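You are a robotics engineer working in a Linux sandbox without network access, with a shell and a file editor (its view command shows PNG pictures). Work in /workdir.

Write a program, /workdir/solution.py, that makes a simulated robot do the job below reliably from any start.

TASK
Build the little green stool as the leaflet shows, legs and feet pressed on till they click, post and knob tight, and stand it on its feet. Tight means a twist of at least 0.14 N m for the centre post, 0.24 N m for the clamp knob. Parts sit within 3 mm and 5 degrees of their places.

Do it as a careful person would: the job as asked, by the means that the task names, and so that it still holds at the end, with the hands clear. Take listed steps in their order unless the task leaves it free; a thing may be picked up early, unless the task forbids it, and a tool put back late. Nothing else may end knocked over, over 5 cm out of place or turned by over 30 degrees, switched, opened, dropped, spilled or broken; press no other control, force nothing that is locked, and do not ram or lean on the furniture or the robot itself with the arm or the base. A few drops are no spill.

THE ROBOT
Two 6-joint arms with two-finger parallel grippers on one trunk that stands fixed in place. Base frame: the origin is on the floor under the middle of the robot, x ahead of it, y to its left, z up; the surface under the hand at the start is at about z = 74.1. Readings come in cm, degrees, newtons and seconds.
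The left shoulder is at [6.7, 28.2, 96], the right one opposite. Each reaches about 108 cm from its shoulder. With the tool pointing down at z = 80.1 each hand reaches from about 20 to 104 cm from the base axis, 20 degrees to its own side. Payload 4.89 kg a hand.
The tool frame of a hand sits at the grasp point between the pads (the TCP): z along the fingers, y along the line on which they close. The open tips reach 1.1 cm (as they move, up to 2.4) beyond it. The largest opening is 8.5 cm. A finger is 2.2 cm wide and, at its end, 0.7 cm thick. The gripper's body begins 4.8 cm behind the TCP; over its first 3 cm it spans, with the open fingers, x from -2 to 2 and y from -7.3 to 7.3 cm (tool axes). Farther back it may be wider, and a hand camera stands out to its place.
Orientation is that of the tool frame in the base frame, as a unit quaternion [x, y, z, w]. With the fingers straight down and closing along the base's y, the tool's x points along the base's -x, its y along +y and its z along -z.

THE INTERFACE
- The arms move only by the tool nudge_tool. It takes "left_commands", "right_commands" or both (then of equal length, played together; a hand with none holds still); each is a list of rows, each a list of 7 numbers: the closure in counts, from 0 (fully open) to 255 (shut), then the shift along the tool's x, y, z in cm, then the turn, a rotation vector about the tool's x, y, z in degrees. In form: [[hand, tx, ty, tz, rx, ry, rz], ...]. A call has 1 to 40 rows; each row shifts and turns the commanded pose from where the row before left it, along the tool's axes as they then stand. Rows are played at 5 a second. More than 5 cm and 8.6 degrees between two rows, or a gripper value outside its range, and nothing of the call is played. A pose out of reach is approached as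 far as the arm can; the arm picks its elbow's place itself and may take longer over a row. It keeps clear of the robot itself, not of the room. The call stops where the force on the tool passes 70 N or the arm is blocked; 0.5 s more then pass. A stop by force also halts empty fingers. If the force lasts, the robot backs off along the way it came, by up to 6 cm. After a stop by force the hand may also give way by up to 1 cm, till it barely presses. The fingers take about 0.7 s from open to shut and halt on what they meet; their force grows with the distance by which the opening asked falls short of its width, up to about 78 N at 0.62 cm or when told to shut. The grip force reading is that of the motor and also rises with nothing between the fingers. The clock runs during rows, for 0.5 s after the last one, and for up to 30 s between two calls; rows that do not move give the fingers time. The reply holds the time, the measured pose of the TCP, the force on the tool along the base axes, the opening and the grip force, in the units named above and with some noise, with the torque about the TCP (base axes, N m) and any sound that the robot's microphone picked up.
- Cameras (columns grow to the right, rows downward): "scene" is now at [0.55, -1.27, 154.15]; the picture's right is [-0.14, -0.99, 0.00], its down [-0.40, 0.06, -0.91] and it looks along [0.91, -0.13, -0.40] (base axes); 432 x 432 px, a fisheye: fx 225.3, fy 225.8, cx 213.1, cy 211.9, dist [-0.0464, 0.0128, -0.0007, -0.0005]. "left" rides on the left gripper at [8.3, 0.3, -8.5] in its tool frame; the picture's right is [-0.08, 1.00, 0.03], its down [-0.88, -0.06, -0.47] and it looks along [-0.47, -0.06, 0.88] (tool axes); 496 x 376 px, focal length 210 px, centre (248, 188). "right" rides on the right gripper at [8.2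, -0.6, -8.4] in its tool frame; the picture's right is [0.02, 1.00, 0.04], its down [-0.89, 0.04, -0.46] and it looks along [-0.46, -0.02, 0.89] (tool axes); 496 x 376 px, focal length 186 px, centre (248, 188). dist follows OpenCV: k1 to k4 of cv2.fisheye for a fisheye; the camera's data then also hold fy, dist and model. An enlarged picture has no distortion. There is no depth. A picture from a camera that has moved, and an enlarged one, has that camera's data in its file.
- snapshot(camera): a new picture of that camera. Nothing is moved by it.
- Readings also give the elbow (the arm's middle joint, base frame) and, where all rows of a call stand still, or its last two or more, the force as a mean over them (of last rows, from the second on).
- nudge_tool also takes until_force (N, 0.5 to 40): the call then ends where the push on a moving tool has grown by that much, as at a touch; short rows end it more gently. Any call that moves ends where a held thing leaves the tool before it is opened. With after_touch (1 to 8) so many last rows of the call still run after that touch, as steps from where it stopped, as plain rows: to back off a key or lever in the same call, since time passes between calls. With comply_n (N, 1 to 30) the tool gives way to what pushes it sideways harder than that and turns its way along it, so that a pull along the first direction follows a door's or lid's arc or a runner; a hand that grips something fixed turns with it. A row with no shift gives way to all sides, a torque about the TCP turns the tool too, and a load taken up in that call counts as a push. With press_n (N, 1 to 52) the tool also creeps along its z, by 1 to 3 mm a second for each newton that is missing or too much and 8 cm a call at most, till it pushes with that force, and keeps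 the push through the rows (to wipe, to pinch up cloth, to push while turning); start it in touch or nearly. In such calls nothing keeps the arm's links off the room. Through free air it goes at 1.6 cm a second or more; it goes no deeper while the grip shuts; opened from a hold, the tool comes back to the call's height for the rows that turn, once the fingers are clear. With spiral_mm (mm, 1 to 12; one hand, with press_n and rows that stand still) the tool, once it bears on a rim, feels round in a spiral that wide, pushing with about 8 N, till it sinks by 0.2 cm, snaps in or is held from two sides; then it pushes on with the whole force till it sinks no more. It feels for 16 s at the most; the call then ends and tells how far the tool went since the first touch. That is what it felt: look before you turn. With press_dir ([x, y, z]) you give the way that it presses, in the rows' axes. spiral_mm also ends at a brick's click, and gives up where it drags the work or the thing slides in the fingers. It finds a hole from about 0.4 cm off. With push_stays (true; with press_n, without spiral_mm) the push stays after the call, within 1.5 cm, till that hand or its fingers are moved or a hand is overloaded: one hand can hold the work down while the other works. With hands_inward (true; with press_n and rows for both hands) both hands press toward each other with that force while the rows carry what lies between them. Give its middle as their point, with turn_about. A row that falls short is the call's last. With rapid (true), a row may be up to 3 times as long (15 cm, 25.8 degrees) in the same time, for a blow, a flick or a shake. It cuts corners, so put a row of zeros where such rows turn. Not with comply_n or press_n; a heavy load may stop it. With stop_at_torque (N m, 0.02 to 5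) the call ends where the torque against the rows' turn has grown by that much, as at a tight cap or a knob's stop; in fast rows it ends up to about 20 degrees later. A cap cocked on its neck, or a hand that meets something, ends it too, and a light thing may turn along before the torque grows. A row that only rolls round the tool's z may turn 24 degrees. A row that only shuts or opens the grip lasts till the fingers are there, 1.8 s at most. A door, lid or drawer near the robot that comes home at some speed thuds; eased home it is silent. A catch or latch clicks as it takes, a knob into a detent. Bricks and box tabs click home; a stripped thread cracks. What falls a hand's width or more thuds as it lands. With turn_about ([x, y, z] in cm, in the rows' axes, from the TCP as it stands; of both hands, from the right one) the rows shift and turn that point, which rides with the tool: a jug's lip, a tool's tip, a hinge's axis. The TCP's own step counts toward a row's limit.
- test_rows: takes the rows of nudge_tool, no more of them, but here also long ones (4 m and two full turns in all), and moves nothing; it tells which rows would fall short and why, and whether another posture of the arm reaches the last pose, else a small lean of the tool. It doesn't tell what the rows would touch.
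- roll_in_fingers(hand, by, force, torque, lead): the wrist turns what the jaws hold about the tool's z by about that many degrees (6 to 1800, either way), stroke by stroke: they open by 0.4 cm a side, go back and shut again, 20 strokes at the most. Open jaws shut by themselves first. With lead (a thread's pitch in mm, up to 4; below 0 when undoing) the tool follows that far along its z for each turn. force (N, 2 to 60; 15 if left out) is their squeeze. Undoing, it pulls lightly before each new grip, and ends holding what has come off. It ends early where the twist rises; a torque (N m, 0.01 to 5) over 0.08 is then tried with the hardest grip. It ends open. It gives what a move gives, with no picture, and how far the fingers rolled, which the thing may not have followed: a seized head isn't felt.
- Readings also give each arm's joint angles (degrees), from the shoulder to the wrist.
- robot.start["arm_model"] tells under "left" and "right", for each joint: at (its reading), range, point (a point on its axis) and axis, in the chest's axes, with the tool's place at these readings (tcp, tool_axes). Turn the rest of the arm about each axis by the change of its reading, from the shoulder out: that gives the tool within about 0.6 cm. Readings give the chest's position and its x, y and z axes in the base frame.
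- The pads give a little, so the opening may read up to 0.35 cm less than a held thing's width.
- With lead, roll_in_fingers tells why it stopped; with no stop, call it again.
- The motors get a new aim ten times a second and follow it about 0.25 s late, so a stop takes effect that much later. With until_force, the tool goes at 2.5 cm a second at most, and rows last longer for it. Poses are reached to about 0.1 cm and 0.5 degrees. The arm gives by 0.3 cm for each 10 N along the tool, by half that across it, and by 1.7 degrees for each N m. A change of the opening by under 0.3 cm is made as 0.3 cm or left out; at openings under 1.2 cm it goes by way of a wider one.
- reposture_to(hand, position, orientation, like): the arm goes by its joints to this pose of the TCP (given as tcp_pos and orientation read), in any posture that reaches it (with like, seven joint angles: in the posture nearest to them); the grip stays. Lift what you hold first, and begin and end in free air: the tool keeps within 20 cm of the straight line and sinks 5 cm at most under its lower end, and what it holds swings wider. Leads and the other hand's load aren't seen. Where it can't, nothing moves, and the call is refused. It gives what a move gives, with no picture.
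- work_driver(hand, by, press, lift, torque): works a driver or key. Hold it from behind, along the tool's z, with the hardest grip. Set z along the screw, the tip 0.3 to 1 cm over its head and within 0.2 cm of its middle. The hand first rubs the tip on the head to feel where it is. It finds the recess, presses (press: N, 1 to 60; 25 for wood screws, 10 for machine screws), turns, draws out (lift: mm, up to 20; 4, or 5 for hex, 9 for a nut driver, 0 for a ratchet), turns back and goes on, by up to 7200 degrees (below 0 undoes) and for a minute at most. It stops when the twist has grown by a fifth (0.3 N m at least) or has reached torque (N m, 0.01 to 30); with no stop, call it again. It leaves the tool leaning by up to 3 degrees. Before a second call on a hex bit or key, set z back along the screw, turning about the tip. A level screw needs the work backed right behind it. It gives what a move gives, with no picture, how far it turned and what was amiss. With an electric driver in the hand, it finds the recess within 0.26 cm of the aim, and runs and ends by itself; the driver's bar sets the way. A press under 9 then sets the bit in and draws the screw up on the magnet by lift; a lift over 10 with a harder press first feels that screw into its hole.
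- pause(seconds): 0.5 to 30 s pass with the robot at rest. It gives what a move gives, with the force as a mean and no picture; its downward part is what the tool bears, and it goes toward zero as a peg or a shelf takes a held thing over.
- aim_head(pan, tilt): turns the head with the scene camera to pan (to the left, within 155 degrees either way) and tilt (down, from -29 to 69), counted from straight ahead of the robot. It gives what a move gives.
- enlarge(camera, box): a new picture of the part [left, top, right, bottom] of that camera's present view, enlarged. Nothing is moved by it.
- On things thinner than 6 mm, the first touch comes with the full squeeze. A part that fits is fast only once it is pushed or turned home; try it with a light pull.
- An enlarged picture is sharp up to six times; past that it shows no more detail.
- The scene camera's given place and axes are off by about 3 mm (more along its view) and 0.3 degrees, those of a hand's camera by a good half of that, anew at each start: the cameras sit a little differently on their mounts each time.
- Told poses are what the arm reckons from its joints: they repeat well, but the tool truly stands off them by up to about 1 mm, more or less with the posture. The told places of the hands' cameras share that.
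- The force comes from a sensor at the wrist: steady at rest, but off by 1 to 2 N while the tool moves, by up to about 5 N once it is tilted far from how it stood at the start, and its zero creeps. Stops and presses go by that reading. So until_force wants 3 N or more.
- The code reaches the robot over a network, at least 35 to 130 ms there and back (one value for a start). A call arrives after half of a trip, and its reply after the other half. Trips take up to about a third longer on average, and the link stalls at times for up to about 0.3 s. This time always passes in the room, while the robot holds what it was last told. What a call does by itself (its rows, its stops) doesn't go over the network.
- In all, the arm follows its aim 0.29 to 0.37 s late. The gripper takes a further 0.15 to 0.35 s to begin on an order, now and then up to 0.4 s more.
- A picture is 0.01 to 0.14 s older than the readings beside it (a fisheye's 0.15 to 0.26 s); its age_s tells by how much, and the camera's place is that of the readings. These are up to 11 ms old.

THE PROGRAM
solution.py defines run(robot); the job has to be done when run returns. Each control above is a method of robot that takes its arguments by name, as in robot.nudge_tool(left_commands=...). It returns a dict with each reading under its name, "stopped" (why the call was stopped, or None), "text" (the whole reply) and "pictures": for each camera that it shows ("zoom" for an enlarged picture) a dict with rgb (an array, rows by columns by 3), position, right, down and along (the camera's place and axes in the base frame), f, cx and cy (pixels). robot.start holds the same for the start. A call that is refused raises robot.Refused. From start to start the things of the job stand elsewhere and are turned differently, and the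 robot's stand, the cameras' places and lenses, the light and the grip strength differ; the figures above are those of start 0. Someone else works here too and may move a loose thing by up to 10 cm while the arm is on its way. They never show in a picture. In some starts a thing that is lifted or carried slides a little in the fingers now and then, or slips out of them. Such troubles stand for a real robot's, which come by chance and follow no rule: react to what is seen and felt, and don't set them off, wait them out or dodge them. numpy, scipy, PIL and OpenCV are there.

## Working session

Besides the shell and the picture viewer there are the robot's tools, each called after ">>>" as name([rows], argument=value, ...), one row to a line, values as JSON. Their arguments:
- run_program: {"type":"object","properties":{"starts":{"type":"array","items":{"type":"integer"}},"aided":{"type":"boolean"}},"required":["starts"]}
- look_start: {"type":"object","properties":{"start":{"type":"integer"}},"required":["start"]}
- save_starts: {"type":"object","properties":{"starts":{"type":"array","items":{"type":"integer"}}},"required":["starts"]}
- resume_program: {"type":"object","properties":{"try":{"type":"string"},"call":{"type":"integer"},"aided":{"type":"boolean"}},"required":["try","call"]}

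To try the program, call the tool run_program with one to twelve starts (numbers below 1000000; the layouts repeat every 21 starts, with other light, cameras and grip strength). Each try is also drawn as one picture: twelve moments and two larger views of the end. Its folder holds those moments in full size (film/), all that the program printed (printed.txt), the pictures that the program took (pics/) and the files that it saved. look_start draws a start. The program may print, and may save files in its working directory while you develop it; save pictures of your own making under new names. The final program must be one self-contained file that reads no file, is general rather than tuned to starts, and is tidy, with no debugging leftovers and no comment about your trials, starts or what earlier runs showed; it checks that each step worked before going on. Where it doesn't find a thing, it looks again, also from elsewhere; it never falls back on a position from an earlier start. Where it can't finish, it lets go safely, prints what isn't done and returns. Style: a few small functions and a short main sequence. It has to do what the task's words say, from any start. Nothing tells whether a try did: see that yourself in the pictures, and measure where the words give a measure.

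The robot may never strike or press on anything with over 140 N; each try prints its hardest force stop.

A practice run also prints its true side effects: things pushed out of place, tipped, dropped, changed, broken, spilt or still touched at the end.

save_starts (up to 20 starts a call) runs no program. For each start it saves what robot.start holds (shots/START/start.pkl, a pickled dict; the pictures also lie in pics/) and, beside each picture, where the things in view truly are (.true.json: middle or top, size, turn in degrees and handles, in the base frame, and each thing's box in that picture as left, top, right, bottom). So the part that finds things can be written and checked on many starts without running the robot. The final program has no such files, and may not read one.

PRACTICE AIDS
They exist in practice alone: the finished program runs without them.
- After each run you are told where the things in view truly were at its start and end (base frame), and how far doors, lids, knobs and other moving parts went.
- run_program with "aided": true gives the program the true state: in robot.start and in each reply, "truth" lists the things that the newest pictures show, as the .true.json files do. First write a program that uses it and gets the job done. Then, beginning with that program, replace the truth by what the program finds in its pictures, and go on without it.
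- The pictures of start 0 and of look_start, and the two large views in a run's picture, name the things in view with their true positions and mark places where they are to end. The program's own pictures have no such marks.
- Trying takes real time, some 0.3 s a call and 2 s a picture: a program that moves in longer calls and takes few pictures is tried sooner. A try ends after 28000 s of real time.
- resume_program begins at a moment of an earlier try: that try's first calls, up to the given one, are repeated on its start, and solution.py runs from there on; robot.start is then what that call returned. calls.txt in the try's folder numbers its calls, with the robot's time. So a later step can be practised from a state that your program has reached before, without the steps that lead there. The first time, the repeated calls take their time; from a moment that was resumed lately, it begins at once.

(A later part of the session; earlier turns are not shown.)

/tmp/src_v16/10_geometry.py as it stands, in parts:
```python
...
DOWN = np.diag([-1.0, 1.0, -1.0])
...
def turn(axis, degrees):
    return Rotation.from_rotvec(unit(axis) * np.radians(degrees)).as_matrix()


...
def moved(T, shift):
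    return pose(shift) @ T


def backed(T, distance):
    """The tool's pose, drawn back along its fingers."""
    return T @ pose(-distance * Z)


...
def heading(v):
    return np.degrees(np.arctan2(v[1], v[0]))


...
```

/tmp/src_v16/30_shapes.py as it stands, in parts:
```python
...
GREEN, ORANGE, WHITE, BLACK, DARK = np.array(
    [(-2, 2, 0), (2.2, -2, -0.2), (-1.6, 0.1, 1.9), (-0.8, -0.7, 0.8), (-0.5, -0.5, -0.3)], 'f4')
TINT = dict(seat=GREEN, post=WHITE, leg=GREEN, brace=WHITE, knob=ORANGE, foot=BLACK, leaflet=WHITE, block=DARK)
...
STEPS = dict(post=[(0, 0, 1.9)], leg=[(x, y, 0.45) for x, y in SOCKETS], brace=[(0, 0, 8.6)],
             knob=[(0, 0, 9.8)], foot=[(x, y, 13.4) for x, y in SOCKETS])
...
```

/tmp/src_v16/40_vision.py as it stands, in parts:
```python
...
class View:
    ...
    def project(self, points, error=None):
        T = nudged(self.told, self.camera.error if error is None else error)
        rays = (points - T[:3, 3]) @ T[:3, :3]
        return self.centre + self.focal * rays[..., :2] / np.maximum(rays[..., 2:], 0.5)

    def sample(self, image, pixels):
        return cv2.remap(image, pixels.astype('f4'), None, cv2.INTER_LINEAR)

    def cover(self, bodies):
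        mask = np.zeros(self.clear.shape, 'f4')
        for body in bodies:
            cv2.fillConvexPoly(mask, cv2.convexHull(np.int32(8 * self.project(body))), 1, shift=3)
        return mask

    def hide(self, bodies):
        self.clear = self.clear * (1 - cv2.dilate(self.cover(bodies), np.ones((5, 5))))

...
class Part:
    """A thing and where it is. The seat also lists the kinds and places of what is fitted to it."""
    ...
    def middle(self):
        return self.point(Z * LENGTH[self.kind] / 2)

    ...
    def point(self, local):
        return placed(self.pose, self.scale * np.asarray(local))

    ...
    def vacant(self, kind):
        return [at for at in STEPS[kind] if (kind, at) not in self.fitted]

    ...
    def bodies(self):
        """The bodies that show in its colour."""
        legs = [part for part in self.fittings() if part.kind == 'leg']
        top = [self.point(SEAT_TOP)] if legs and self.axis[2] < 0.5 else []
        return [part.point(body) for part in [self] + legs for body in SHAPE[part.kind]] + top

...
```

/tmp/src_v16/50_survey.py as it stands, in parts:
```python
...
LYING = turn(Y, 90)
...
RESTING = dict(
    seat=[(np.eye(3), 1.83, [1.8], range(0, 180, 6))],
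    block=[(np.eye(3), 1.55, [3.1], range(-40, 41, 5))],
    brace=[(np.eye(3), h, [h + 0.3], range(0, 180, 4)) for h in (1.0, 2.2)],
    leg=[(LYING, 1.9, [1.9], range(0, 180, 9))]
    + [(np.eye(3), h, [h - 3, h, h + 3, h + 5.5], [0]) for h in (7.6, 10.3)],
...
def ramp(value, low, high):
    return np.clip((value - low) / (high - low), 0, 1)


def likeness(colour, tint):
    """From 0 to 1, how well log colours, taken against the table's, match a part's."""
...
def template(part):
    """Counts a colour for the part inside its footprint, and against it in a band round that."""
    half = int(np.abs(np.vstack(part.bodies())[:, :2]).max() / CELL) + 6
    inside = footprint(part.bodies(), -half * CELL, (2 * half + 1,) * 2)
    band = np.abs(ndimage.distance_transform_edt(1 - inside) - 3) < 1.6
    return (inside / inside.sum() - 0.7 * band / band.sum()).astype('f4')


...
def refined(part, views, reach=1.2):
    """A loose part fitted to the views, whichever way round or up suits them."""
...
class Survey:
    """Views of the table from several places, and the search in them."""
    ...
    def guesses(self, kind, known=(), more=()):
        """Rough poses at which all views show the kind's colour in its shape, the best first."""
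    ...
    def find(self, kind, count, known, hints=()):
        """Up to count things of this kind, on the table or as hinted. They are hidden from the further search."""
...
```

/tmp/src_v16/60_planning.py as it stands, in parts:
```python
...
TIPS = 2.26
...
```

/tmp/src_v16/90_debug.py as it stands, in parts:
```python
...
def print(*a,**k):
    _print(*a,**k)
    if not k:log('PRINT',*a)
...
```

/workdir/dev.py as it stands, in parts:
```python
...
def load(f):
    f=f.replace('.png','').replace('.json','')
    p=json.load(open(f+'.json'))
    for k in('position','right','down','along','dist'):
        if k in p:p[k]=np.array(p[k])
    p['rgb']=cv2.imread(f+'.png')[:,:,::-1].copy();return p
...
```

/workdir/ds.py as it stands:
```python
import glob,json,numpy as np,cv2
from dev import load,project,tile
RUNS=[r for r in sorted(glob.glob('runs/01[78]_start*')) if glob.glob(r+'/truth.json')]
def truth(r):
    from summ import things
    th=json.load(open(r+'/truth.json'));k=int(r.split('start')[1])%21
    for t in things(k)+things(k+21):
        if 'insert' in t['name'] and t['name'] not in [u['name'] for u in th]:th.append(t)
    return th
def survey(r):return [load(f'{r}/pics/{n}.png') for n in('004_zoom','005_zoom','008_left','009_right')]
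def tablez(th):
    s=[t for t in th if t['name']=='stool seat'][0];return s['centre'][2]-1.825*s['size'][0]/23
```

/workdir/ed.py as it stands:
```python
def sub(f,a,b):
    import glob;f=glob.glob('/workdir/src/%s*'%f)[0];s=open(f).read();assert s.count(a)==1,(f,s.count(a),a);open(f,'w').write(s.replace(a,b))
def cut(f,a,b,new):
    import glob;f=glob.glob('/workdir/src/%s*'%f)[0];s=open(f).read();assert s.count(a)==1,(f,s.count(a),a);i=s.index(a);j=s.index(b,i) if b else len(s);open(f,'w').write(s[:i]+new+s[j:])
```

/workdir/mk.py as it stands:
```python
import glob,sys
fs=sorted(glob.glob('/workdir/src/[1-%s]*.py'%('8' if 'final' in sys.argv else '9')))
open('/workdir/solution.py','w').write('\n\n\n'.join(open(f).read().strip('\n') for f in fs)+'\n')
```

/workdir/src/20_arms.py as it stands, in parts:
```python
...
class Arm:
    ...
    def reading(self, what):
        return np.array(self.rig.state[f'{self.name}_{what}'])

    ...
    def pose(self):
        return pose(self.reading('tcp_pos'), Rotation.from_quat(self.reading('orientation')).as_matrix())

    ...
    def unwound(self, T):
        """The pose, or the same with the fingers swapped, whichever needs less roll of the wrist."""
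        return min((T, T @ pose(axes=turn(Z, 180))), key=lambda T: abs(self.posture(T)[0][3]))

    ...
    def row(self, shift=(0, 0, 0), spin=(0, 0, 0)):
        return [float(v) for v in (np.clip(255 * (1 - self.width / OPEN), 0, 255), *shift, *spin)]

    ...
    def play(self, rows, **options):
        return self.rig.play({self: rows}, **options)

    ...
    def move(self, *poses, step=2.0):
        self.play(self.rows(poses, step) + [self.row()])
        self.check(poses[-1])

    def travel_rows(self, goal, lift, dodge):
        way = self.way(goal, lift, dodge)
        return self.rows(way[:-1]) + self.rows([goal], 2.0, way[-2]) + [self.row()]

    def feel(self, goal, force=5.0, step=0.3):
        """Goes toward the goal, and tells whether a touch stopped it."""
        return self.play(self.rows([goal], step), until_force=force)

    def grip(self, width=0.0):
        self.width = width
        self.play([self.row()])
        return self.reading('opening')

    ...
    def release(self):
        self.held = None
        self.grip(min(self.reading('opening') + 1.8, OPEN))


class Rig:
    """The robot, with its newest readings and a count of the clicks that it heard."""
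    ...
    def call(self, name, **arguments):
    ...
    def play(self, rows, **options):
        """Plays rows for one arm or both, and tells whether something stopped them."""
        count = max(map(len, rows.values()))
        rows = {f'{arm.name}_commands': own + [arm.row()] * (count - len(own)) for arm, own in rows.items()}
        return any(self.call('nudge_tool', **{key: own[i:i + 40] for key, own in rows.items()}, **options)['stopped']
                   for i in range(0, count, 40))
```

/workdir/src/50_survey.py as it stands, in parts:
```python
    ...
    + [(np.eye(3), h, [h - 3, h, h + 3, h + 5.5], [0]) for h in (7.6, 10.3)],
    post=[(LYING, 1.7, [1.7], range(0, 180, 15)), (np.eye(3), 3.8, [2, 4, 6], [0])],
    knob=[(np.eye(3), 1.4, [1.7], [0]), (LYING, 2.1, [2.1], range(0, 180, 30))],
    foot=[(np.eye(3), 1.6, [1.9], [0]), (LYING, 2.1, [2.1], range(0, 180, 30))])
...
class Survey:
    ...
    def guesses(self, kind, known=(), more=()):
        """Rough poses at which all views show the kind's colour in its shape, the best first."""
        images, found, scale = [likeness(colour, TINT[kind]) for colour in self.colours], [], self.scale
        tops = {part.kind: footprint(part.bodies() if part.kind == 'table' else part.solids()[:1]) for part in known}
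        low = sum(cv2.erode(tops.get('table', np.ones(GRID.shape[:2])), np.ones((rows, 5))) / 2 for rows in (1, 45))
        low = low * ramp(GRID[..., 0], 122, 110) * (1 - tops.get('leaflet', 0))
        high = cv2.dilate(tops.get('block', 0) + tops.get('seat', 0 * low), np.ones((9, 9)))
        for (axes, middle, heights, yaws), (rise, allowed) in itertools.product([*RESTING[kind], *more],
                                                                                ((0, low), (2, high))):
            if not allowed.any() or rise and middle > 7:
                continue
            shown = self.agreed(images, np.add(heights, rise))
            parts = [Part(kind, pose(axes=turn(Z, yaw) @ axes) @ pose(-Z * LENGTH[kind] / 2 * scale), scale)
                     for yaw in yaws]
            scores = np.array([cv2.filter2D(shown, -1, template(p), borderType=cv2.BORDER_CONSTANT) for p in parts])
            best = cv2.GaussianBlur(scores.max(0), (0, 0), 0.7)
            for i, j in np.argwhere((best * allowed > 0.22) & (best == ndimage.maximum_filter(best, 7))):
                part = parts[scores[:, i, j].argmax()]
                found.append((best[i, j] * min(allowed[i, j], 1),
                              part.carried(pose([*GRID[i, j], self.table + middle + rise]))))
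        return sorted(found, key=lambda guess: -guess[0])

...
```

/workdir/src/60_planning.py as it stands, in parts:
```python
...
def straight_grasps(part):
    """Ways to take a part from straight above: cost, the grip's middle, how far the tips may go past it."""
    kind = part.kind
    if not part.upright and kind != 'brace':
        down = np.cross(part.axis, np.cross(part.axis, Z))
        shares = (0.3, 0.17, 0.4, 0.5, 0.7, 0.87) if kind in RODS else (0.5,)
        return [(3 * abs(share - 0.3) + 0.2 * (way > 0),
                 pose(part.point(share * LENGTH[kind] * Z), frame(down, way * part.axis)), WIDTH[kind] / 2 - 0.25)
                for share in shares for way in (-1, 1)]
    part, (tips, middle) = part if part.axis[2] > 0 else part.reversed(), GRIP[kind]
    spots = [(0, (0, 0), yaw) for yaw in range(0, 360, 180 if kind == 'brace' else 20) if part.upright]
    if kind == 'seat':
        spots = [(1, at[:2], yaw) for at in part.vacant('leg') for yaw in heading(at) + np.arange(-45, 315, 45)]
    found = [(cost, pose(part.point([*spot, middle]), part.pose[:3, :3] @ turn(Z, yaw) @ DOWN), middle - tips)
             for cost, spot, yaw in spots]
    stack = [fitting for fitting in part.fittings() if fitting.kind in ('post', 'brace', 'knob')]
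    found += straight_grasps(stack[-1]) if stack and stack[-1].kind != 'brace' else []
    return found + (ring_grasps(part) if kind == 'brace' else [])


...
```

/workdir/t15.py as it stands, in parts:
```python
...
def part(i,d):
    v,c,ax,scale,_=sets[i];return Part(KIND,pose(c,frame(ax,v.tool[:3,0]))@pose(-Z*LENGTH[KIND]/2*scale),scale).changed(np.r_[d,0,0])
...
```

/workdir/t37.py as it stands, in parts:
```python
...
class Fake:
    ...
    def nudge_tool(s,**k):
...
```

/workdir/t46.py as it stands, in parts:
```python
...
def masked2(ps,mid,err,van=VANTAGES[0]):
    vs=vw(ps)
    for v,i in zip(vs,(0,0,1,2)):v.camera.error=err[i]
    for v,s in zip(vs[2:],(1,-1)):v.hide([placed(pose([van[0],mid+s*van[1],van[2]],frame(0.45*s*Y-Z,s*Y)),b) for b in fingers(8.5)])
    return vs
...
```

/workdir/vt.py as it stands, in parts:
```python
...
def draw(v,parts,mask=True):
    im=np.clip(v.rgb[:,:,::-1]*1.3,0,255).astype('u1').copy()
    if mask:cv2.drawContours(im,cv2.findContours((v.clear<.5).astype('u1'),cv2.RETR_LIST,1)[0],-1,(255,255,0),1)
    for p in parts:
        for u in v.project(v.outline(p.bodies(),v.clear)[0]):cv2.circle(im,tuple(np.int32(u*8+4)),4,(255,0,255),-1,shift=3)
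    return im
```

```bash
cd /workdir && cat > solution.py <<'E'
import numpy as np
def run(robot):
    def look():
        r=robot.snapshot(camera='scene')
        th=r.get('truth') or [];th=th['things'] if isinstance(th,dict) else th
        print([(t['centre'],t.get('tilt'),t.get('yaw')) for t in th if t['name']=='stool seat'])
    look()
    r=robot.nudge_tool(left_commands=[[255,0,0,-4.5,0,0,0]]*5);print(r['left_tcp_pos'],r['left_opening'],r['left_gripper_force']);look()
    r=robot.nudge_tool(left_commands=[[255,0,0,0,0,0,-20]]*3);print(r['left_tcp_pos'],r['left_opening'],r['left_gripper_force']);look()
    r=robot.pause(seconds=3);look()
E
cat > t47.py <<'E'
from t46 import *
rows=[]
for f in sorted(glob.glob('/tmp/sv/*')):
    d=pickle.load(open(f,'rb'));L=[Part(*p) for p in d['loose']]
    rows.append((f[8:-4],{k:sorted(round(float(q),2) for p,q in zip(L,d['q']) if p.kind==k) for k in STEPS}))
for k,n in (('post',1),('brace',1),('knob',1),('leg',4),('foot',4)):
    v=sorted((0 if len(r[k])<n else r[k][0],name) for name,r in rows)
    print(k,v[:12],v[len(v)//2][0])
E
python t47.py
```

```text
post [(0, '077_start203'), (0.1, '053_start83'), (0.21, '051_start82'), (0.23, '077_start199'), (0.26, '053_start86'), (0.26, '077_start194'), (0.28, '058_start125'), (0.29, '056_start104'), (0.31, '077_start205'), (0.32, '075_start176'), (0.33, '042_start68'), (0.33, '053_start85')] 0.49
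brace [(0.21, '059_start137'), (0.25, '075_start179'), (0.27, '077_start205'), (0.3, '059_start139'), (0.31, '053_start84'), (0.31, '073_start163'), (0.32, '059_start145'), (0.32, '073_start168'), (0.32, '076_start189'), (0.32, '077_start203'), (0.33, '077_start193'), (0.33, '077_start194')] 0.49
knob [(0, '057_start114'), (0, '073_start161'), (0.14, '073_start167'), (0.33, '056_start107'), (0.36, '072_start149'), (0.37, '058_start134'), (0.37, '076_start191'), (0.4, '042_start65'), (0.42, '056_start101'), (0.43, '053_start86'), (0.44, '073_start168'), (0.45, '073_start163')] 0.65
leg [(0, '075_start174'), (0, '076_start195'), (0.13, '077_start199'), (0.17, '073_start161'), (0.2, '051_start73'), (0.2, '058_start136'), (0.22, '053_start83'), (0.22, '055_start94'), (0.23, '057_start115'), (0.23, '072_start157'), (0.28, '077_start204'), (0.29, '073_start165')] 0.52
foot [(0.2, '077_start205'), (0.21, '042_start70'), (0.22, '073_start163'), (0.22, '075_start179'), (0.27, '073_start167'), (0.27, '073_start168'), (0.27, '077_start193'), (0.29, '073_start169'), (0.3, '058_start125'), (0.3, '058_start133'), (0.3, '077_start203'), (0.31, '059_start144')] 0.46
```

>>> resume_program(try="077_start218", call=52, aided=true)

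```text
start 218: the program ran to its end; ended at 98 s after 7 calls; force stops 0; side effects: ks seat is still touched; picture: runs/080_start218/film.png
truly, at the start (base frame, cm): stool seat middle [85.9, 3.4, 75.2], turned 12.0 degrees; cross brace middle [94.7, -25.8, 75.4], turned 107.0 degrees; centre post middle [74.2, 33.3, 75.4], turned 59.0 degrees; stool leg middle [70.9, 39.5, 74.9], turned -144.0 degrees; stool leg middle [85.7, 22.3, 81.1], turned 115.0 degrees; stool leg middle [99.0, 31.3, 74.9], turned -78.0 degrees; stool leg middle [102.2, 40.8, 74.9], turned -74.0 degrees; clamp knob middle [76.1, -21.0, 75.1], turned -162.0 degrees; rubber foot middle [81.1, -28.6, 75.3], turned -168.0 degrees; rubber foot middle [82.6, -41.7, 75.3], turned 56.0 degrees; rubber foot middle [80.5, -33.9, 75.3], turned 124.0 degrees; rubber foot middle [75.8, 17.5, 75.2], turned -66.0 degrees; stool brace insert middle [90.4, -27.2, 74.1], turned -73.0 degrees; stool leg insert middle [83.9, 26.6, 74.9], turned -73.0 degrees
truly, at the end (base frame, cm): stool seat middle [80.5, 7.5, 93.4], turned 78.0 degrees; cross brace middle [94.7, -25.8, 75.4], turned 107.0 degrees; centre post middle [74.2, 33.3, 75.4], turned 59.0 degrees; stool leg middle [70.9, 39.5, 74.9], turned -144.0 degrees; stool leg middle [85.7, 22.3, 81.1], turned 115.0 degrees; stool leg middle [99.0, 31.3, 74.9], turned -78.0 degrees; stool leg middle [102.2, 40.8, 74.9], turned -74.0 degrees; clamp knob middle [76.1, -21.0, 75.1], turned -162.0 degrees; rubber foot middle [81.1, -28.6, 75.3], turned -168.0 degrees; rubber foot middle [82.6, -41.7, 75.3], turned 56.0 degrees; rubber foot middle [80.5, -33.9, 75.3], turned 124.0 degrees; rubber foot middle [75.8, 17.5, 75.2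], turned -66.0 degrees; stool leg insert middle [83.9, 26.6, 74.9], turned -73.0 degrees
[([85.6, 3.4, 77.8], 8, 12.0)]
[76.71, 7.41, 104.6] 3.89 35.5
[([83.8, 3.4, 96.9], 29, 10.0)]
[76.66, 7.41, 104.52] 3.7 34.7
[([80.6, 7.6, 93.3], 63, 77.0)]
[([80.5, 7.5, 93.4], 63, 78.0)]
```

```bash
cd /workdir && cat b.sh; cat > /tmp/x1.py <<'E'

def run(robot):
    rig=Rig(robot);arm=rig.left
    def look():
        r=rig.call('snapshot',camera='scene')
        th=r.get('truth') or [];th=th['things'] if isinstance(th,dict) else th
        return [t for t in th if t['name']=='stool seat'][0]
    no=lambda a,T:0;nod=lambda a,T:np.zeros(3)
    for name,rel,tips in (('socket',90,2.45),('socket',45,2.45),('socket',70,2.45),('stud',0,2.05),('boss',45,1.0)):
      try:
        t=look();seat=Part('seat',pose(np.array(t['centre'])-1.83*Z,turn(Z,t['yaw'])),1.0)
        at=np.array([-8.5,6.0])*(name=='socket')
        T=pose(seat.point([*at,tips])+TIPS*Z,seat.pose[:3,:3]@turn(Z,heading([-8.5,6])*(name=='socket')+rel)@DOWN);T=arm.unwound(T)
        arm.width=5.8 if name=='socket' else 4
        arm.play(arm.travel_rows(backed(T,6),no,nod));print('stopped',arm.feel(T,6,0.4),arm.pose[2,3]-T[2,3])
        print(name,rel,'open',arm.grip(),arm.reading('gripper_force'));T=arm.pose
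        arm.move(moved(T,4*Z),step=1.2);a=look()['tilt']
        arm.move(moved(T,24*Z),step=4.6);b=look()['tilt']
        arm.play([arm.row(spin=20*Z)]*3);c=look()['tilt']
        arm.play([arm.row(spin=-20*Z)]*3);d=look()
        print('  tilts',a,b,c,d['tilt'],'yaw',t['yaw'],d['yaw'],arm.reading('opening'),arm.reading('contact_force'))
        arm.move(moved(T,3*Z));arm.feel(T,8);arm.release();arm.move(moved(T,8*Z))
      except Failed as e:print(e)
E
sh b.sh final; cat /tmp/x1.py >> solution.py
```

```text
python /workdir/mk.py $1
```

>>> resume_program(try="077_start218", call=45, aided=true)

```text
start 218: the program ran to its end; ended at 198 s after 80 calls; force stops 0; side effects: none; picture: runs/081_start218/film.png
truly, at the start (base frame, cm): stool seat middle [85.9, 3.4, 75.2], turned 12.0 degrees; cross brace middle [94.7, -25.8, 75.4], turned 107.0 degrees; centre post middle [74.2, 33.3, 75.4], turned 59.0 degrees; stool leg middle [70.9, 39.5, 74.9], turned -144.0 degrees; stool leg middle [85.7, 22.3, 81.1], turned 115.0 degrees; stool leg middle [99.0, 31.3, 74.9], turned -78.0 degrees; stool leg middle [102.2, 40.8, 74.9], turned -74.0 degrees; clamp knob middle [76.1, -21.0, 75.1], turned -162.0 degrees; rubber foot middle [81.1, -28.6, 75.3], turned -168.0 degrees; rubber foot middle [82.6, -41.7, 75.3], turned 56.0 degrees; rubber foot middle [80.5, -33.9, 75.3], turned 124.0 degrees; rubber foot middle [75.8, 17.5, 75.2], turned -66.0 degrees; stool brace insert middle [90.4, -27.2, 74.1], turned -73.0 degrees; stool leg insert middle [83.9, 26.6, 74.9], turned -73.0 degrees
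truly, at the end (base frame, cm): stool seat middle [84.4, 2.9, 75.2], turned 3.0 degrees; cross brace middle [94.7, -25.8, 75.4], turned 107.0 degrees; centre post middle [74.2, 33.3, 75.4], turned 59.0 degrees; stool leg middle [70.9, 39.5, 74.9], turned -144.0 degrees; stool leg middle [85.7, 22.3, 81.1], turned 115.0 degrees; stool leg middle [99.0, 31.3, 74.9], turned -78.0 degrees; stool leg middle [102.2, 40.8, 74.9], turned -74.0 degrees; clamp knob middle [76.1, -21.0, 75.1], turned -162.0 degrees; rubber foot middle [81.1, -28.6, 75.3], turned -168.0 degrees; rubber foot middle [82.6, -41.7, 75.3], turned 56.0 degrees; rubber foot middle [80.5, -33.9, 75.3], turned 124.0 degrees; rubber foot middle [75.8, 17.5, 75.2], turned -66.0 degrees; stool leg insert middle [83.9, 26.6, 74.9], turned -73.0 degrees; stool brace insert middle [90.4, -27.2, 74.1], turned -73.0 degrees; stool leaflet middle [118.8, 6.8, 86.7], turned -85.0 degrees
stopped False 0.04999999999998295
socket 90 open 3.93 36.6
  tilts 0 0 1 1 yaw 12.0 11.0 3.89 [ 0.  -0.1 -4.9]
stopped False -0.04000000000000625
socket 45 open 3.93 36.9
  tilts 12 24 25 28 yaw 12.0 3.0 3.83 [-0.5 -0.6 -4. ]
stopped False -0.04000000000000625
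socket 70 open 3.93 37.0
  tilts 0 0 0 0 yaw 3.0 3.0 3.93 [ 0.4 -0.1 -4.7]
stopped False 0.0
stud 0 open 0.69 37.1
  tilts 0 0 0 0 yaw 3.0 4.0 0.69 [ 0.7  0.2 -4.2]
stopped True 0.5099999999999909
boss 45 open 2.71 37.0
  tilts 0 0 0 0 yaw 4.0 3.0 2.71 [ 0.5 -0.3 -4.3]
```

```bash
cd /workdir && cp /tmp/src_v16/20_arms.py src/ && python - <<'E'
from ed import *
sub('60','''    if kind == 'seat':
        spots = [(1, at[:2], yaw) for at in part.vacant('leg') for yaw in heading(at) + np.arange(-45, 315, 45)]
''','''    if kind == 'seat':  # It would swing down between pads that close across the line to its middle.
        spots = [(1 + abs(skew) / 40, at[:2], heading(at) + yaw + skew)
                 for at in part.vacant('leg') for yaw in (90, -90) for skew in (0, 17, -17)]
''')
E
sh b.sh final
cat > t48.py <<'E'
from t46 import *
def case(name):
    d=pickle.load(open('/tmp/sv/'+name+'.pkl','rb'));seat=Part(*d['seat'])
    S=Survey(masked2(d['ps'],d['c'][1],d['err']),d['tz'],seat.scale)
    return d,S,seat,[Part(*p) for p in d['fixed']],[Part(*p) for p in d['loose']]
if __name__=='__main__':
  ims=[]
  for name in '077_start203 053_start83 051_start82 077_start199 053_start86 077_start194 058_start125 056_start104'.split():
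    d,S,seat,fixed,loose=case(name)
    P=[p.middle for p in loose if p.kind=='post'];P=P[0] if P else np.array((64.1,45.4,76.4));col=[]
    print(name,P)
    side=0 if P[1]>d['c'][1] else 1
    for i in (side,2+side):
        v=S.views[i];u=v.project(P).round().astype(int)
        pad=lambda im:np.pad(im,((30,30),(30,30))+((0,0),)*(im.ndim-2))[u[1]:u[1]+60,u[0]:u[0]+60]
        col+=[cv2.resize(np.uint8(pad(v.rgb)[...,::-1]),(180,180)),cv2.resize(np.uint8(np.dstack([255*pad(likeness(S.colours[i],WHITE)*v.clear)]*3)),(180,180))]
        if i<2:c=S.colours[i][u[1]-9:u[1]+10:2,u[0]];print('  hue',(c[:,2]-c[:,0]).round(2),'\n  grn',c[:,1].round(2))
    ims.append(np.vstack(col))
  cv2.imwrite('/tmp/m.png',np.hstack(ims))
E
python t48.py
```

```text
077_start203 [64.1 45.4 76.4]
  hue [ 0.32  0.3   0.28  0.24  0.2  -0.02 -0.13 -0.07  0.02  0.06] 
  grn [ 0.12  0.04 -0.06 -0.26 -0.54 -1.13 -1.51 -1.34 -0.93 -0.62]
053_start83 [84.4   0.05 79.44]
  hue [-0.95 -1.06 -1.09 -0.95 -0.96 -0.99 -0.59 -1.06 -0.86 -0.87] 
  grn [ 0.29  0.27  0.31  0.35  0.38  0.4   0.31 -0.16 -0.06  0.32]
051_start82 [75.93 26.05 76.5 ]
  hue [ 0.18  0.5   0.54  0.53  0.52  0.51  0.49  0.4   0.25 -0.03] 
  grn [ 0.09  0.3   0.28  0.24  0.17  0.08 -0.06 -0.37 -0.69 -1.04]
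077_start199 [75.02  6.36 77.37]
  hue [ 0.33  0.43  0.43  0.42  0.39  0.36  0.33  0.26  0.13 -0.06] 
  grn [-0.2   0.49  0.51  0.49  0.42  0.35  0.22  0.01 -0.34 -0.88]
053_start86 [65.88 10.28 76.11]
  hue [-0.39  0.    0.2   0.25  0.23  0.21  0.18  0.17  0.14  0.08] 
  grn [-0.89 -0.29  0.38  0.64  0.62  0.6   0.53  0.43  0.23 -0.06]
077_start194 [72.86 31.22 75.66]
  hue [-0.1   0.32  0.43  0.41  0.39  0.37  0.35  0.3   0.19  0.  ] 
  grn [-0.96 -0.19  0.5   0.45  0.38  0.29  0.18 -0.08 -0.44 -0.85]
058_start125 [61.61 21.34 75.36]
  hue [0.28 0.28 0.27 0.27 0.27 0.26 0.28 0.27 0.31 0.09] 
  grn [ 0.11  0.12  0.11  0.1   0.11  0.11  0.11  0.13  0.12 -0.55]
056_start104 [65.71 31.06 76.27]
  hue [0.55 0.55 0.54 0.52 0.51 0.49 0.47 0.44 0.37 0.26] 
  grn [ 0.4   0.46  0.43  0.4   0.34  0.25  0.16  0.02 -0.22 -0.41]
```

View /tmp/m.png

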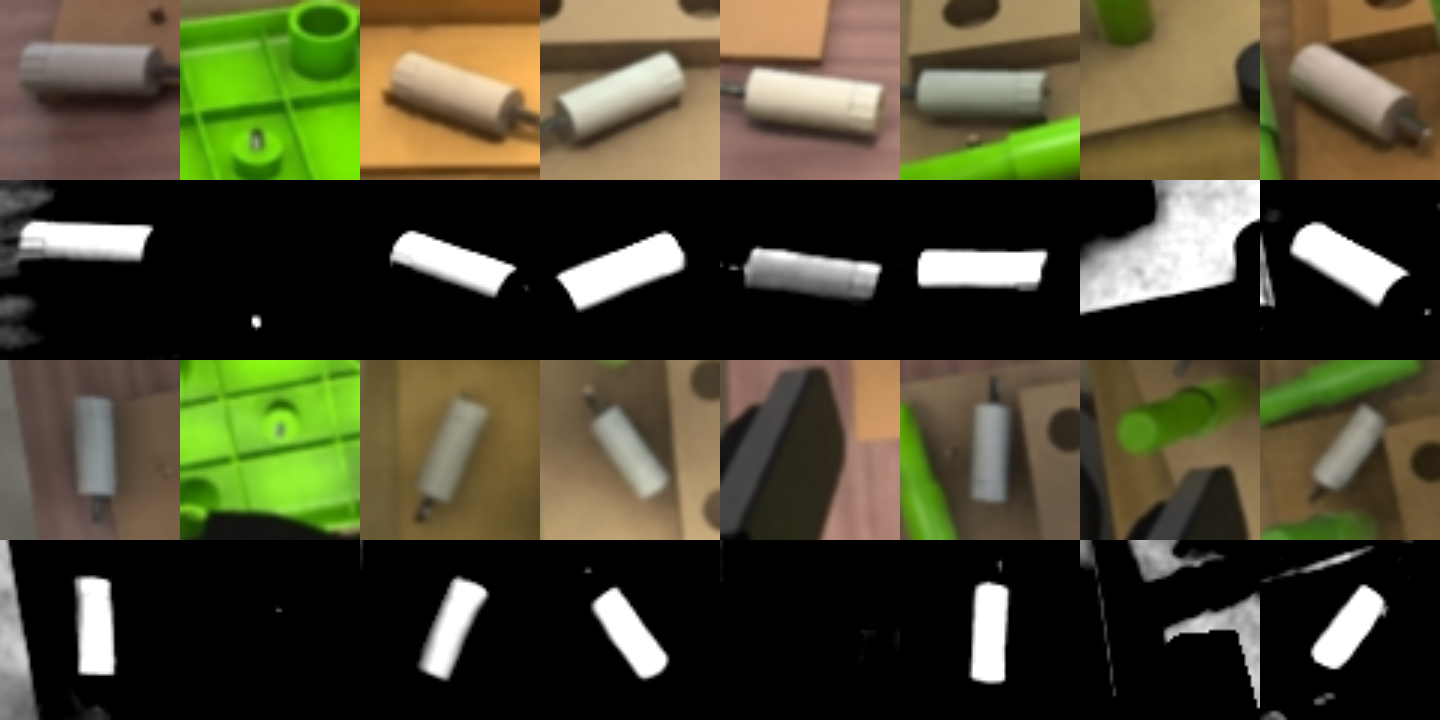

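```bash
cd /workdir && cat > t49.py <<'E'
# post search variants over the cached surveys
from t48 import *
import vt
VAR=dict(old=([[1.7]],1),hi=([[2.2]],0),both=([[1.7],[2.7]],0))
f2=cv2.filter2D
def one(f):
    name=f[8:-4];out={}
    for key,(hs,const) in VAR.items():
        d,S,seat,fixed,loose=case(name)
        RESTING['post']=[(LYING,1.7,h,range(0,180,15)) for h in hs]+RESTING['post'][-1:]
        cv2.filter2D=f2 if const else (lambda *a,**k:f2(*a))
        S.hide(fixed[:1]+[p for p in loose if p.kind in('brace','leg')])
        c=[(s,refined(p,S.views)) for s,p in S.guesses('post',fixed+[seat])[:9]]
        c=sorted([(s*p.quality,p.middle) for s,p in c],key=lambda x:-x[0])
        out[key]=(c[0] if c else (0,np.zeros(3)),max([m for m,p in c if np.linalg.norm(p-c[0][1])>4],default=0))
    return name,out
if __name__=='__main__':
    cv2.setNumThreads(1)
    with mp.Pool(2) as p:R=p.map(one,sorted(glob.glob('/tmp/sv/*')),1)
    for k in VAR:
        m=np.array([o[k][0][0] for n,o in R]);g=np.array([o[k][1] for n,o in R])
        print(k,np.percentile(m,[0,2,5,10,25,50]),'second',np.percentile(g,[80,90,95,98,100]))
    for n,o in R:
        P=[o[k][0][1] for k in VAR]
        if np.ptp(P,axis=0).max()>1.5 or min(o[k][0][0]-o[k][1] for k in VAR)<0.17:print(n,*['| %.2f %s %.2f'%(o[k][0][0],o[k][0][1].round(0),o[k][1]) for k in VAR])
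E
OMP_NUM_THREADS=1 timeout 570 python t49.py
```

```text
old [0.06 0.23 0.29 0.34 0.41 0.49] second [0.07 0.1  0.11 0.16 0.26]
hi [0.22 0.29 0.33 0.39 0.47 0.55] second [0.09 0.1  0.12 0.17 0.28]
both [0.26 0.34 0.36 0.41 0.49 0.56] second [0.09 0.11 0.13 0.17 0.28]
053_start83 | 0.06 [56. 33. 77.] 0.01 | 0.35 [66. 31. 76.] 0.06 | 0.45 [66. 31. 76.] 0.06
056_start101 | 0.56 [70. 18. 79.] 0.00 | 0.57 [71. 18. 77.] 0.00 | 0.60 [71. 18. 77.] 0.00
058_start125 | 0.28 [62. 21. 75.] 0.26 | 0.28 [61. 21. 76.] 0.28 | 0.44 [66. 31. 76.] 0.28
077_start203 | 0.10 [114.  32.  79.] 0.04 | 0.25 [65. 45. 77.] 0.10 | 0.36 [65. 45. 77.] 0.12
```

```bash
cd /workdir && python - <<'E'
from ed import *
sub('50','''    post=[(LYING, 1.7, [1.7], range(0, 180, 15)), (np.eye(3), 3.8, [2, 4, 6], [0])],
''','''    post=[(LYING, 1.7, [h], range(0, 180, 15)) for h in (1.7, 2.7)] + [(np.eye(3), 3.8, [2, 4, 6], [0])],
''')
sub('50','''cv2.filter2D(shown, -1, template(p), borderType=cv2.BORDER_CONSTANT) for p in parts]''','''cv2.filter2D(shown, -1, template(part)) for part in parts]''')
E
cat > t50.py <<'E'
from t48 import *
st=[]
for f in sorted(glob.glob('/tmp/sv/*')):
    d=pickle.load(open(f,'rb'));L=[Part(*p) for p in d['loose']]
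    st+=[(f[8:-4],round(float(q),2),round(float(p.middle[2]-d['tz']),1)) for p,q in zip(L,d['q']) if p.kind=='post' and p.upright]
print(st)
ims=[]
for name in '057_start114 073_start161 073_start167 075_start174 076_start195 077_start199'.split():
    d,S,seat,fixed,loose=case(name);side=0 if fixed[3].middle[1]>d['c'][1] else 1
    if name[:3]<'074':side=1-side
    print(name,[(p.kind,p.middle.round(0).tolist(),round(float(q),2)) for p,q in zip(loose,d['q']) if p.kind in('leg','knob')])
    ims+=[cv2.resize(draw(S.views[i],loose),(400,330)) for i in (side,2+side)]
cv2.imwrite('/tmp/m.png',np.vstack([np.hstack(ims[i:i+4]) for i in (0,4,8)]))
E
python t50.py
```

```text
[('053_start83', 0.1, 5.7), ('056_start101', 0.56, 3.7)]
057_start114 [('leg', [69.0, -3.0, 77.0], 0.69), ('leg', [91.0, -0.0, 76.0], 0.59), ('leg', [94.0, 10.0, 82.0], 0.59), ('leg', [94.0, 18.0, 76.0], 0.58)]
073_start161 [('leg', [75.0, 28.0, 76.0], 0.45), ('leg', [92.0, 55.0, 75.0], 0.45), ('leg', [99.0, 41.0, 75.0], 0.3), ('leg', [83.0, 52.0, 82.0], 0.17)]
073_start167 [('leg', [63.0, 36.0, 76.0], 0.63), ('leg', [92.0, 35.0, 76.0], 0.63), ('leg', [92.0, 22.0, 76.0], 0.62), ('leg', [66.0, 24.0, 82.0], 0.51), ('knob', [67.0, -27.0, 76.0], 0.14)]
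075_start174 [('leg', [74.0, 29.0, 77.0], 0.52), ('leg', [80.0, 7.0, 77.0], 0.49), ('leg', [105.0, 16.0, 79.0], 0.29), ('knob', [76.0, -47.0, 77.0], 0.56)]
076_start195 [('leg', [78.0, 8.0, 76.0], 0.69), ('leg', [73.0, 31.0, 77.0], 0.61), ('leg', [104.0, 19.0, 77.0], 0.4), ('knob', [75.0, -47.0, 77.0], 0.65)]
077_start199 [('leg', [101.0, 9.0, 77.0], 0.47), ('leg', [75.0, 15.0, 82.0], 0.34), ('leg', [89.0, 26.0, 76.0], 0.34), ('leg', [93.0, -8.0, 77.0], 0.13), ('knob', [64.0, -2.0, 76.0], 0.49)]
```

View /tmp/m.png

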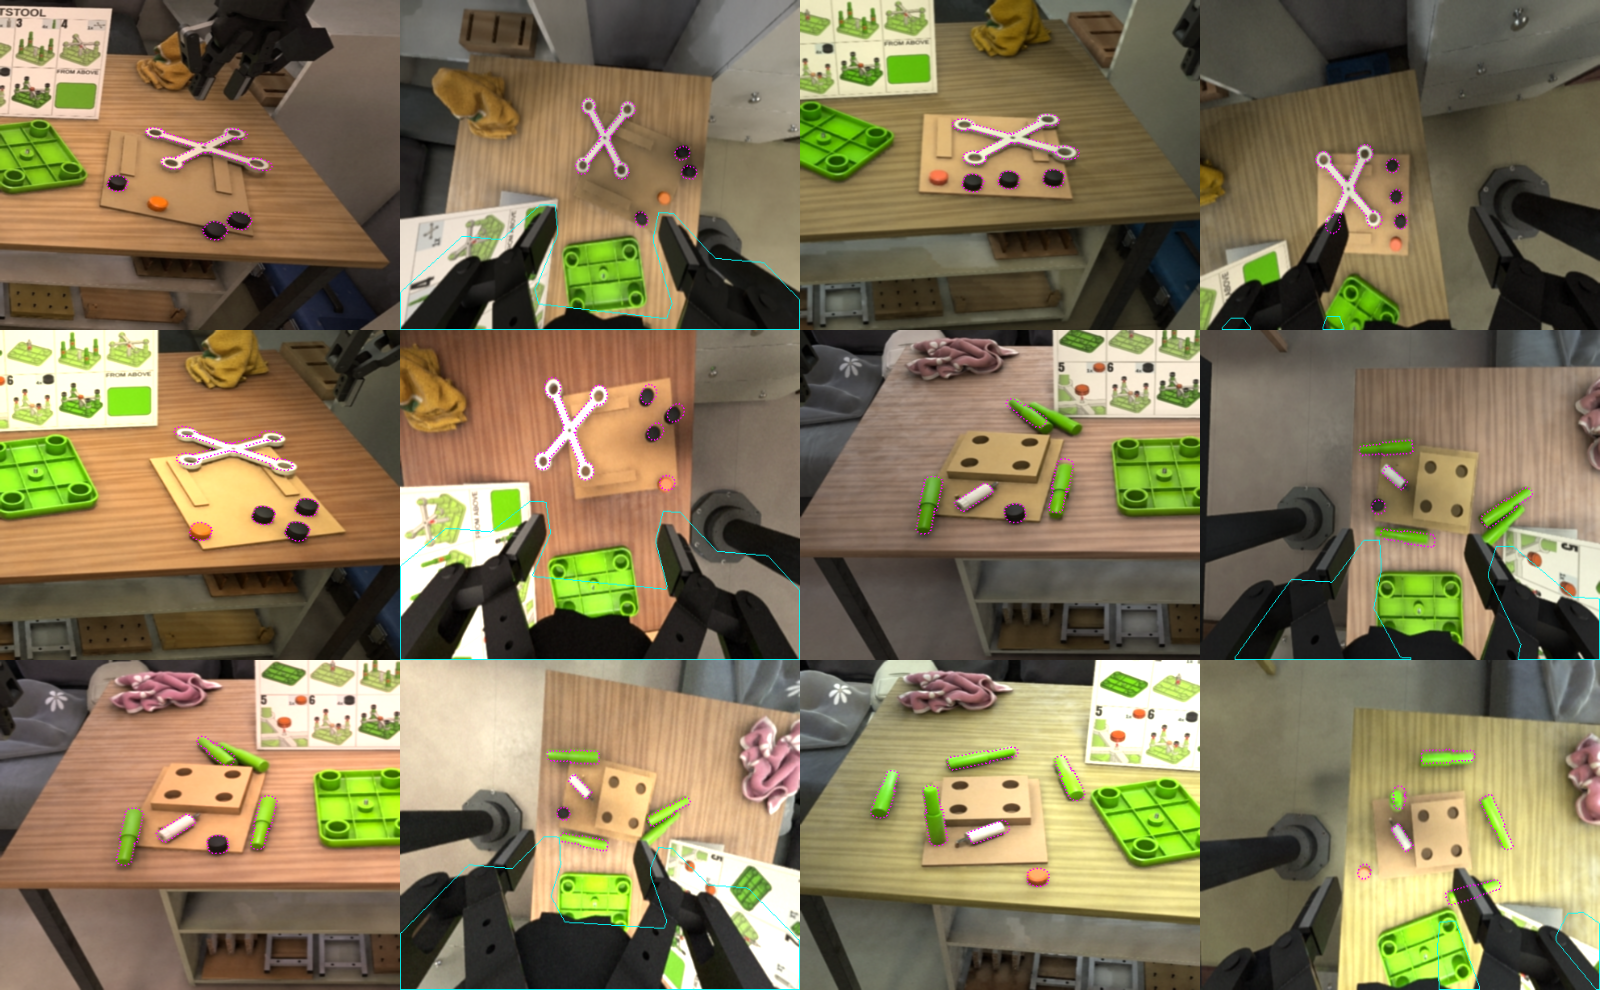

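```bash
cd /workdir && cat > t51.py <<'E'
from t48 import *
def one(f):
    name=f[8:-4];d,S,seat,fixed,loose=case(name);out=[]
    if not any(p.kind=='knob' for p in loose):
        c=S.colours;S.colours=[2*x for x in c];loose+=S.find('knob',1,fixed+[seat]);d,S,*_=case(name)
    for p in loose:
        if p.kind=='brace':continue
        side=0 if p.middle[1]>d['c'][1] else 1
        for i in (side,2+side):
            v=S.views[i];m=(cv2.erode(v.cover(p.bodies()),np.ones((3,3)))*v.clear)>.9
            if m.sum()>20 and v.rgb[m].mean()>(0 if p.kind=='foot' else 50):
                ring=(cv2.dilate(v.cover(p.bodies()),np.ones((21,21)))-cv2.dilate(v.cover(p.bodies()),np.ones((7,7))))*v.clear>.9
                out.append((p.kind,i>1,float(np.median(S.colours[i][m]@TINT[p.kind])),float(np.median(S.colours[i][ring]@TINT[p.kind])),float(np.mean(likeness(S.colours[i],TINT[p.kind])[m])),name[9:],np.median(S.colours[i][m],axis=0)))
    return out
if __name__=='__main__':
    cv2.setNumThreads(1)
    with mp.Pool(2) as p:R=sum(p.map(one,sorted(glob.glob('/tmp/sv/*')),1),[])
    for k in ('knob','leg','foot','post'):
        for hand in (False,True):
            r=sorted([x for x in R if x[0]==k and x[1]==hand],key=lambda x:x[4])
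            print(k,'hand' if hand else 'head','value',np.percentile([x[2] for x in r],[0,2,5,10,50]),'ring',np.percentile([x[3] for x in r],[50,90,98,100]))
            print('    ',*['%s:%.2f/%.2f/%.2f%s'%(x[5],x[2],x[3],x[4],x[6]) for x in r[:5]])
E
OMP_NUM_THREADS=1 timeout 570 python t51.py
```

```text
knob head value [0.35 0.88 0.95 1.01 1.3 ] ring [0.24 0.39 0.45 0.48]
     161:0.35/0.21/0.03[0.2  0.06 0.15] 82:0.92/0.28/0.84[ 0.27 -0.2  -0.08] 167:0.71/0.01/0.94[ 0.24 -0.04 -0.45] 62:0.95/-0.07/0.99[ 0.45  0.11 -0.49] 70:1.04/0.10/0.99[ 0.23 -0.16 -0.62]
knob hand value [0.48 0.58 0.64 0.73 0.99] ring [0.18 0.33 0.41 0.45]
     167:0.48/0.07/0.32[0.32 0.12 0.08] 161:0.56/0.43/0.45[0.53 0.22 0.83] 134:0.58/0.02/0.58[ 0.32  0.09 -0.26] 101:0.57/0.16/0.59[0.58 0.32 0.27] 163:0.86/0.15/0.68[ 0.23 -0.17 -0.1 ]
leg head value [0.55 0.73 0.81 0.86 1.04] ring [-0.21 -0.08 -0.01  0.26]
     163:0.55/-0.10/0.50[-0.01  0.23  0.04] 186:0.84/-0.30/0.57[-0.25 -0.04 -0.08] 60:0.86/-0.14/0.57[-0.2   0.09 -0.04] 83:0.63/-0.38/0.61[-0.57 -0.25 -1.33] 107:0.84/-0.30/0.61[-0.12  0.27 -0.43]
leg hand value [0.11 0.69 0.83 0.9  1.12] ring [-0.2  -0.08 -0.02  0.27]
     94:0.20/-0.02/0.36[-0.6  -0.37 -1.04] 199:0.11/-0.05/0.38[-0.33 -0.28 -0.53] 136:0.22/-0.10/0.39[-0.44 -0.22 -0.48] 157:0.41/-0.06/0.39[-0.73 -0.45 -0.99] 115:0.26/-0.09/0.41[-0.45 -0.19 -0.53]
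foot head value [0.58 0.78 0.83 0.87 1.01] ring [-0.03  0.15  0.23  0.3 ]
     85:0.58/-0.37/0.36[-0.65 -0.58 -0.47] 144:0.88/-0.19/0.37[-1.05 -0.98 -0.81] 144:1.04/-0.07/0.38[-1.27 -1.21 -1.03] 144:0.86/-0.19/0.40[-1.   -0.93 -0.76] 144:0.95/-0.15/0.40[-1.14 -1.07 -0.89]
foot hand value [0.74 0.78 0.82 0.87 1.02] ring [0.08 0.23 0.32 0.51]
     193:0.94/0.14/0.49[-0.98 -0.96 -0.6 ] 193:0.90/0.08/0.51[-0.9  -0.88 -0.51] 186:0.96/0.04/0.52[-1.07 -0.96 -0.76] 163:1.03/0.18/0.53[-1.2  -1.07 -0.84] 163:0.81/-0.01/0.53[-0.88 -0.75 -0.52]
post head value [-1.86  0.54  0.58  0.63  0.83] ring [-0.05  0.12  0.41  0.53]
     83:-1.86/-2.49/0.01[-0.33  0.32 -1.3 ] 85:0.65/0.00/0.44[0.67 0.74 0.86] 86:0.55/0.04/0.48[0.48 0.5  0.67] 163:0.46/-0.59/0.49[0.16 0.27 0.36] 90:0.58/-0.54/0.54[0.45 0.47 0.66]
post hand value [-1.09  0.66  0.74  0.82  1.  ] ring [-0.02  0.18  0.32  0.69]
     83:-1.09/-1.22/0.01[ 0.03  0.55 -0.56] 125:-0.64/0.05/0.09[-0.18  0.13 -0.51] 109:0.61/0.20/0.53[0.05 0.02 0.27] 170:0.93/0.14/0.57[0.07 0.12 0.52] 165:0.97/-0.23/0.86[0.25 0.31 0.7 ]
```

```bash
cd /workdir && cat > t52.py <<'E'
# knob search variants over the cached surveys
from t48 import *
import vt
old=vt.likeness
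VAR=dict(old=lambda c:ramp(c,.4,.7),low=lambda c:ramp(c,.3,.6),lower=lambda c:ramp(c,.25,.55),hat=lambda c:ramp(cv2.morphologyEx(np.maximum(c,0),cv2.MORPH_TOPHAT,np.ones((45,45))),.25,.55))
def one(f):
    name=f[8:-4];out={}
    for key,g in VAR.items():
        d,S,seat,fixed,loose=case(name)
        vt.likeness=lambda c,t:g(c@t)
        S.hide([p for p in loose if p.kind in('brace','leg')])
        c=[(s,refined(p,S.views)) for s,p in S.guesses('knob',fixed+[seat])[:9]]
        c=sorted([(s*p.quality,p.middle) for s,p in c],key=lambda x:-x[0])
        out[key]=(c[0] if c else (0,np.zeros(3)),max([m for m,p in c if np.linalg.norm(p-c[0][1])>4],default=0))
    return name,out
if __name__=='__main__':
    cv2.setNumThreads(1)
    with mp.Pool(2) as p:R=p.map(one,sorted(glob.glob('/tmp/sv/*')),1)
    for k in VAR:
        m=np.array([o[k][0][0] for n,o in R]);g=np.array([o[k][1] for n,o in R])
        print(k,np.percentile(m,[0,2,5,10,25,50]),'second',np.percentile(g,[80,90,95,98,100]))
    for n,o in R:
        P=[o[k][0][1] for k in VAR]
        if np.ptp(P,axis=0).max()>1.5 or min(o[k][0][0]-o[k][1] for k in VAR)<0.25:print(n,*['| %.2f %s %.2f'%(o[k][0][0],o[k][0][1].round(0),o[k][1]) for k in VAR])
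E
OMP_NUM_THREADS=1 timeout 570 python t52.py
```

```text
old [0.   0.3  0.4  0.48 0.58 0.65] second [0.   0.03 0.07 0.08 0.1 ]
low [0.02 0.3  0.41 0.48 0.59 0.67] second [0.04 0.06 0.09 0.1  0.13]
lower [0.02 0.3  0.38 0.47 0.59 0.66] second [0.05 0.07 0.1  0.11 0.16]
hat [0.   0.32 0.43 0.5  0.59 0.67] second [0.05 0.08 0.09 0.11 0.16]
056_start107 | 0.33 [75. 22. 77.] 0.00 | 0.30 [75. 22. 77.] 0.00 | 0.28 [75. 22. 77.] 0.04 | 0.33 [75. 22. 77.] 0.06
057_start114 | 0.00 [0. 0. 0.] 0.00 | 0.02 [115. -64.  77.] 0.00 | 0.02 [115. -64.  77.] 0.01 | 0.00 [ 81. -69.  77.] 0.00
073_start161 | 0.01 [86. 37. 78.] 0.01 | 0.03 [86. 37. 78.] 0.01 | 0.03 [86. 37. 78.] 0.01 | 0.00 [88. 50. 78.] 0.00
073_start167 | 0.14 [ 67. -27.  76.] 0.05 | 0.28 [ 67. -27.  76.] 0.13 | 0.36 [ 67. -27.  76.] 0.16 | 0.32 [ 67. -27.  75.] 0.16
076_start191 | 0.37 [75. 22. 77.] 0.02 | 0.32 [75. 22. 77.] 0.04 | 0.30 [75. 22. 77.] 0.05 | 0.35 [75. 22. 77.] 0.06
```

```bash
cd /workdir && grep -h -A12 '^SURVEY' runs/057_start114/log.txt | grep -E 'SURVEY|knob' | head; grep -h 'SEEN knob' runs/057_start114/log.txt; cat > t53.py <<'E'
from t48 import *
for name,P in (('057_start114',None),('073_start161',(74.5,-8.7))):
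    d,S,seat,fixed,loose=case(name)
    if P is None:P=[float(x) for x in re.search(r'SEEN knob \[(.*?)\]',open('runs/'+name+'/log.txt').read())[1].split()][:2]
    P=np.array([*P,d['tz']+1.7])
    for v,col in zip(S.views,S.colours):
        px=v.project(P[None,None]);print(px,v.sample(v.clear,px),v.sample(col@ORANGE,px),v.sample(col,px),v.sample(v.rgb,px))
E
python t53.py
```

```text
SURVEY table 74.64 scale 1.004 
     knob [ 65.09 -44.79  76.61] ax[ 0.05 -0.05  1.  ] q0.65 
SURVEY table 74.44 scale 1.006 
     knob [ 65.1  -44.86  76.4 ] ax[ 0.06 -0.06  1.  ] q0.64 
SURVEY table 74.44 scale 1.006 
SURVEY table 74.44 scale 1.006 
SURVEY table 74.44 scale 1.006 
SURVEY table 74.44 scale 1.006 
SEEN knob [ 64.95 -45.02  76.13] ax[-0.01 -0.    1.  ] q0.94 q2 0.96 hole 0.01 -1.00
[[[542.09 278.43]]] [[0.]] [[0.]] [[[0. 0. 0.]]] [[[0. 0. 0.]]]
[[[171.38 267.42]]] [[1.]] [[1.19]] [[[ 0.33 -0.14 -1.  ]]] [[[199.68  95.63  20.1 ]]]
[[[206.74 365.78]]] [[1.]] [[-0.32]] [[[-1.47 -1.36 -1.01]]] [[[14.21 13.46 12.61]]]
[[[326.7  225.43]]] [[1.]] [[1.12]] [[[ 0.48 -0.03 -0.09]]] [[[181.76 105.62  54.45]]]
[[[499.83 230.31]]] [[0.]] [[0.]] [[[0. 0. 0.]]] [[[0. 0. 0.]]]
[[[150.26 232.69]]] [[1.]] [[1.39]] [[[0.68 0.04 0.15]]] [[[192.79  95.43  63.84]]]
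[[[272.88 352.93]]] [[1.]] [[-0.04]] [[[-0.99 -1.07 -0.06]]] [[[23.55 23.82 24.53]]]
[[[242.04 275.67]]] [[1.]] [[1.03]] [[[0.75 0.28 0.42]]] [[[195.66 111.27  82.98]]]
```

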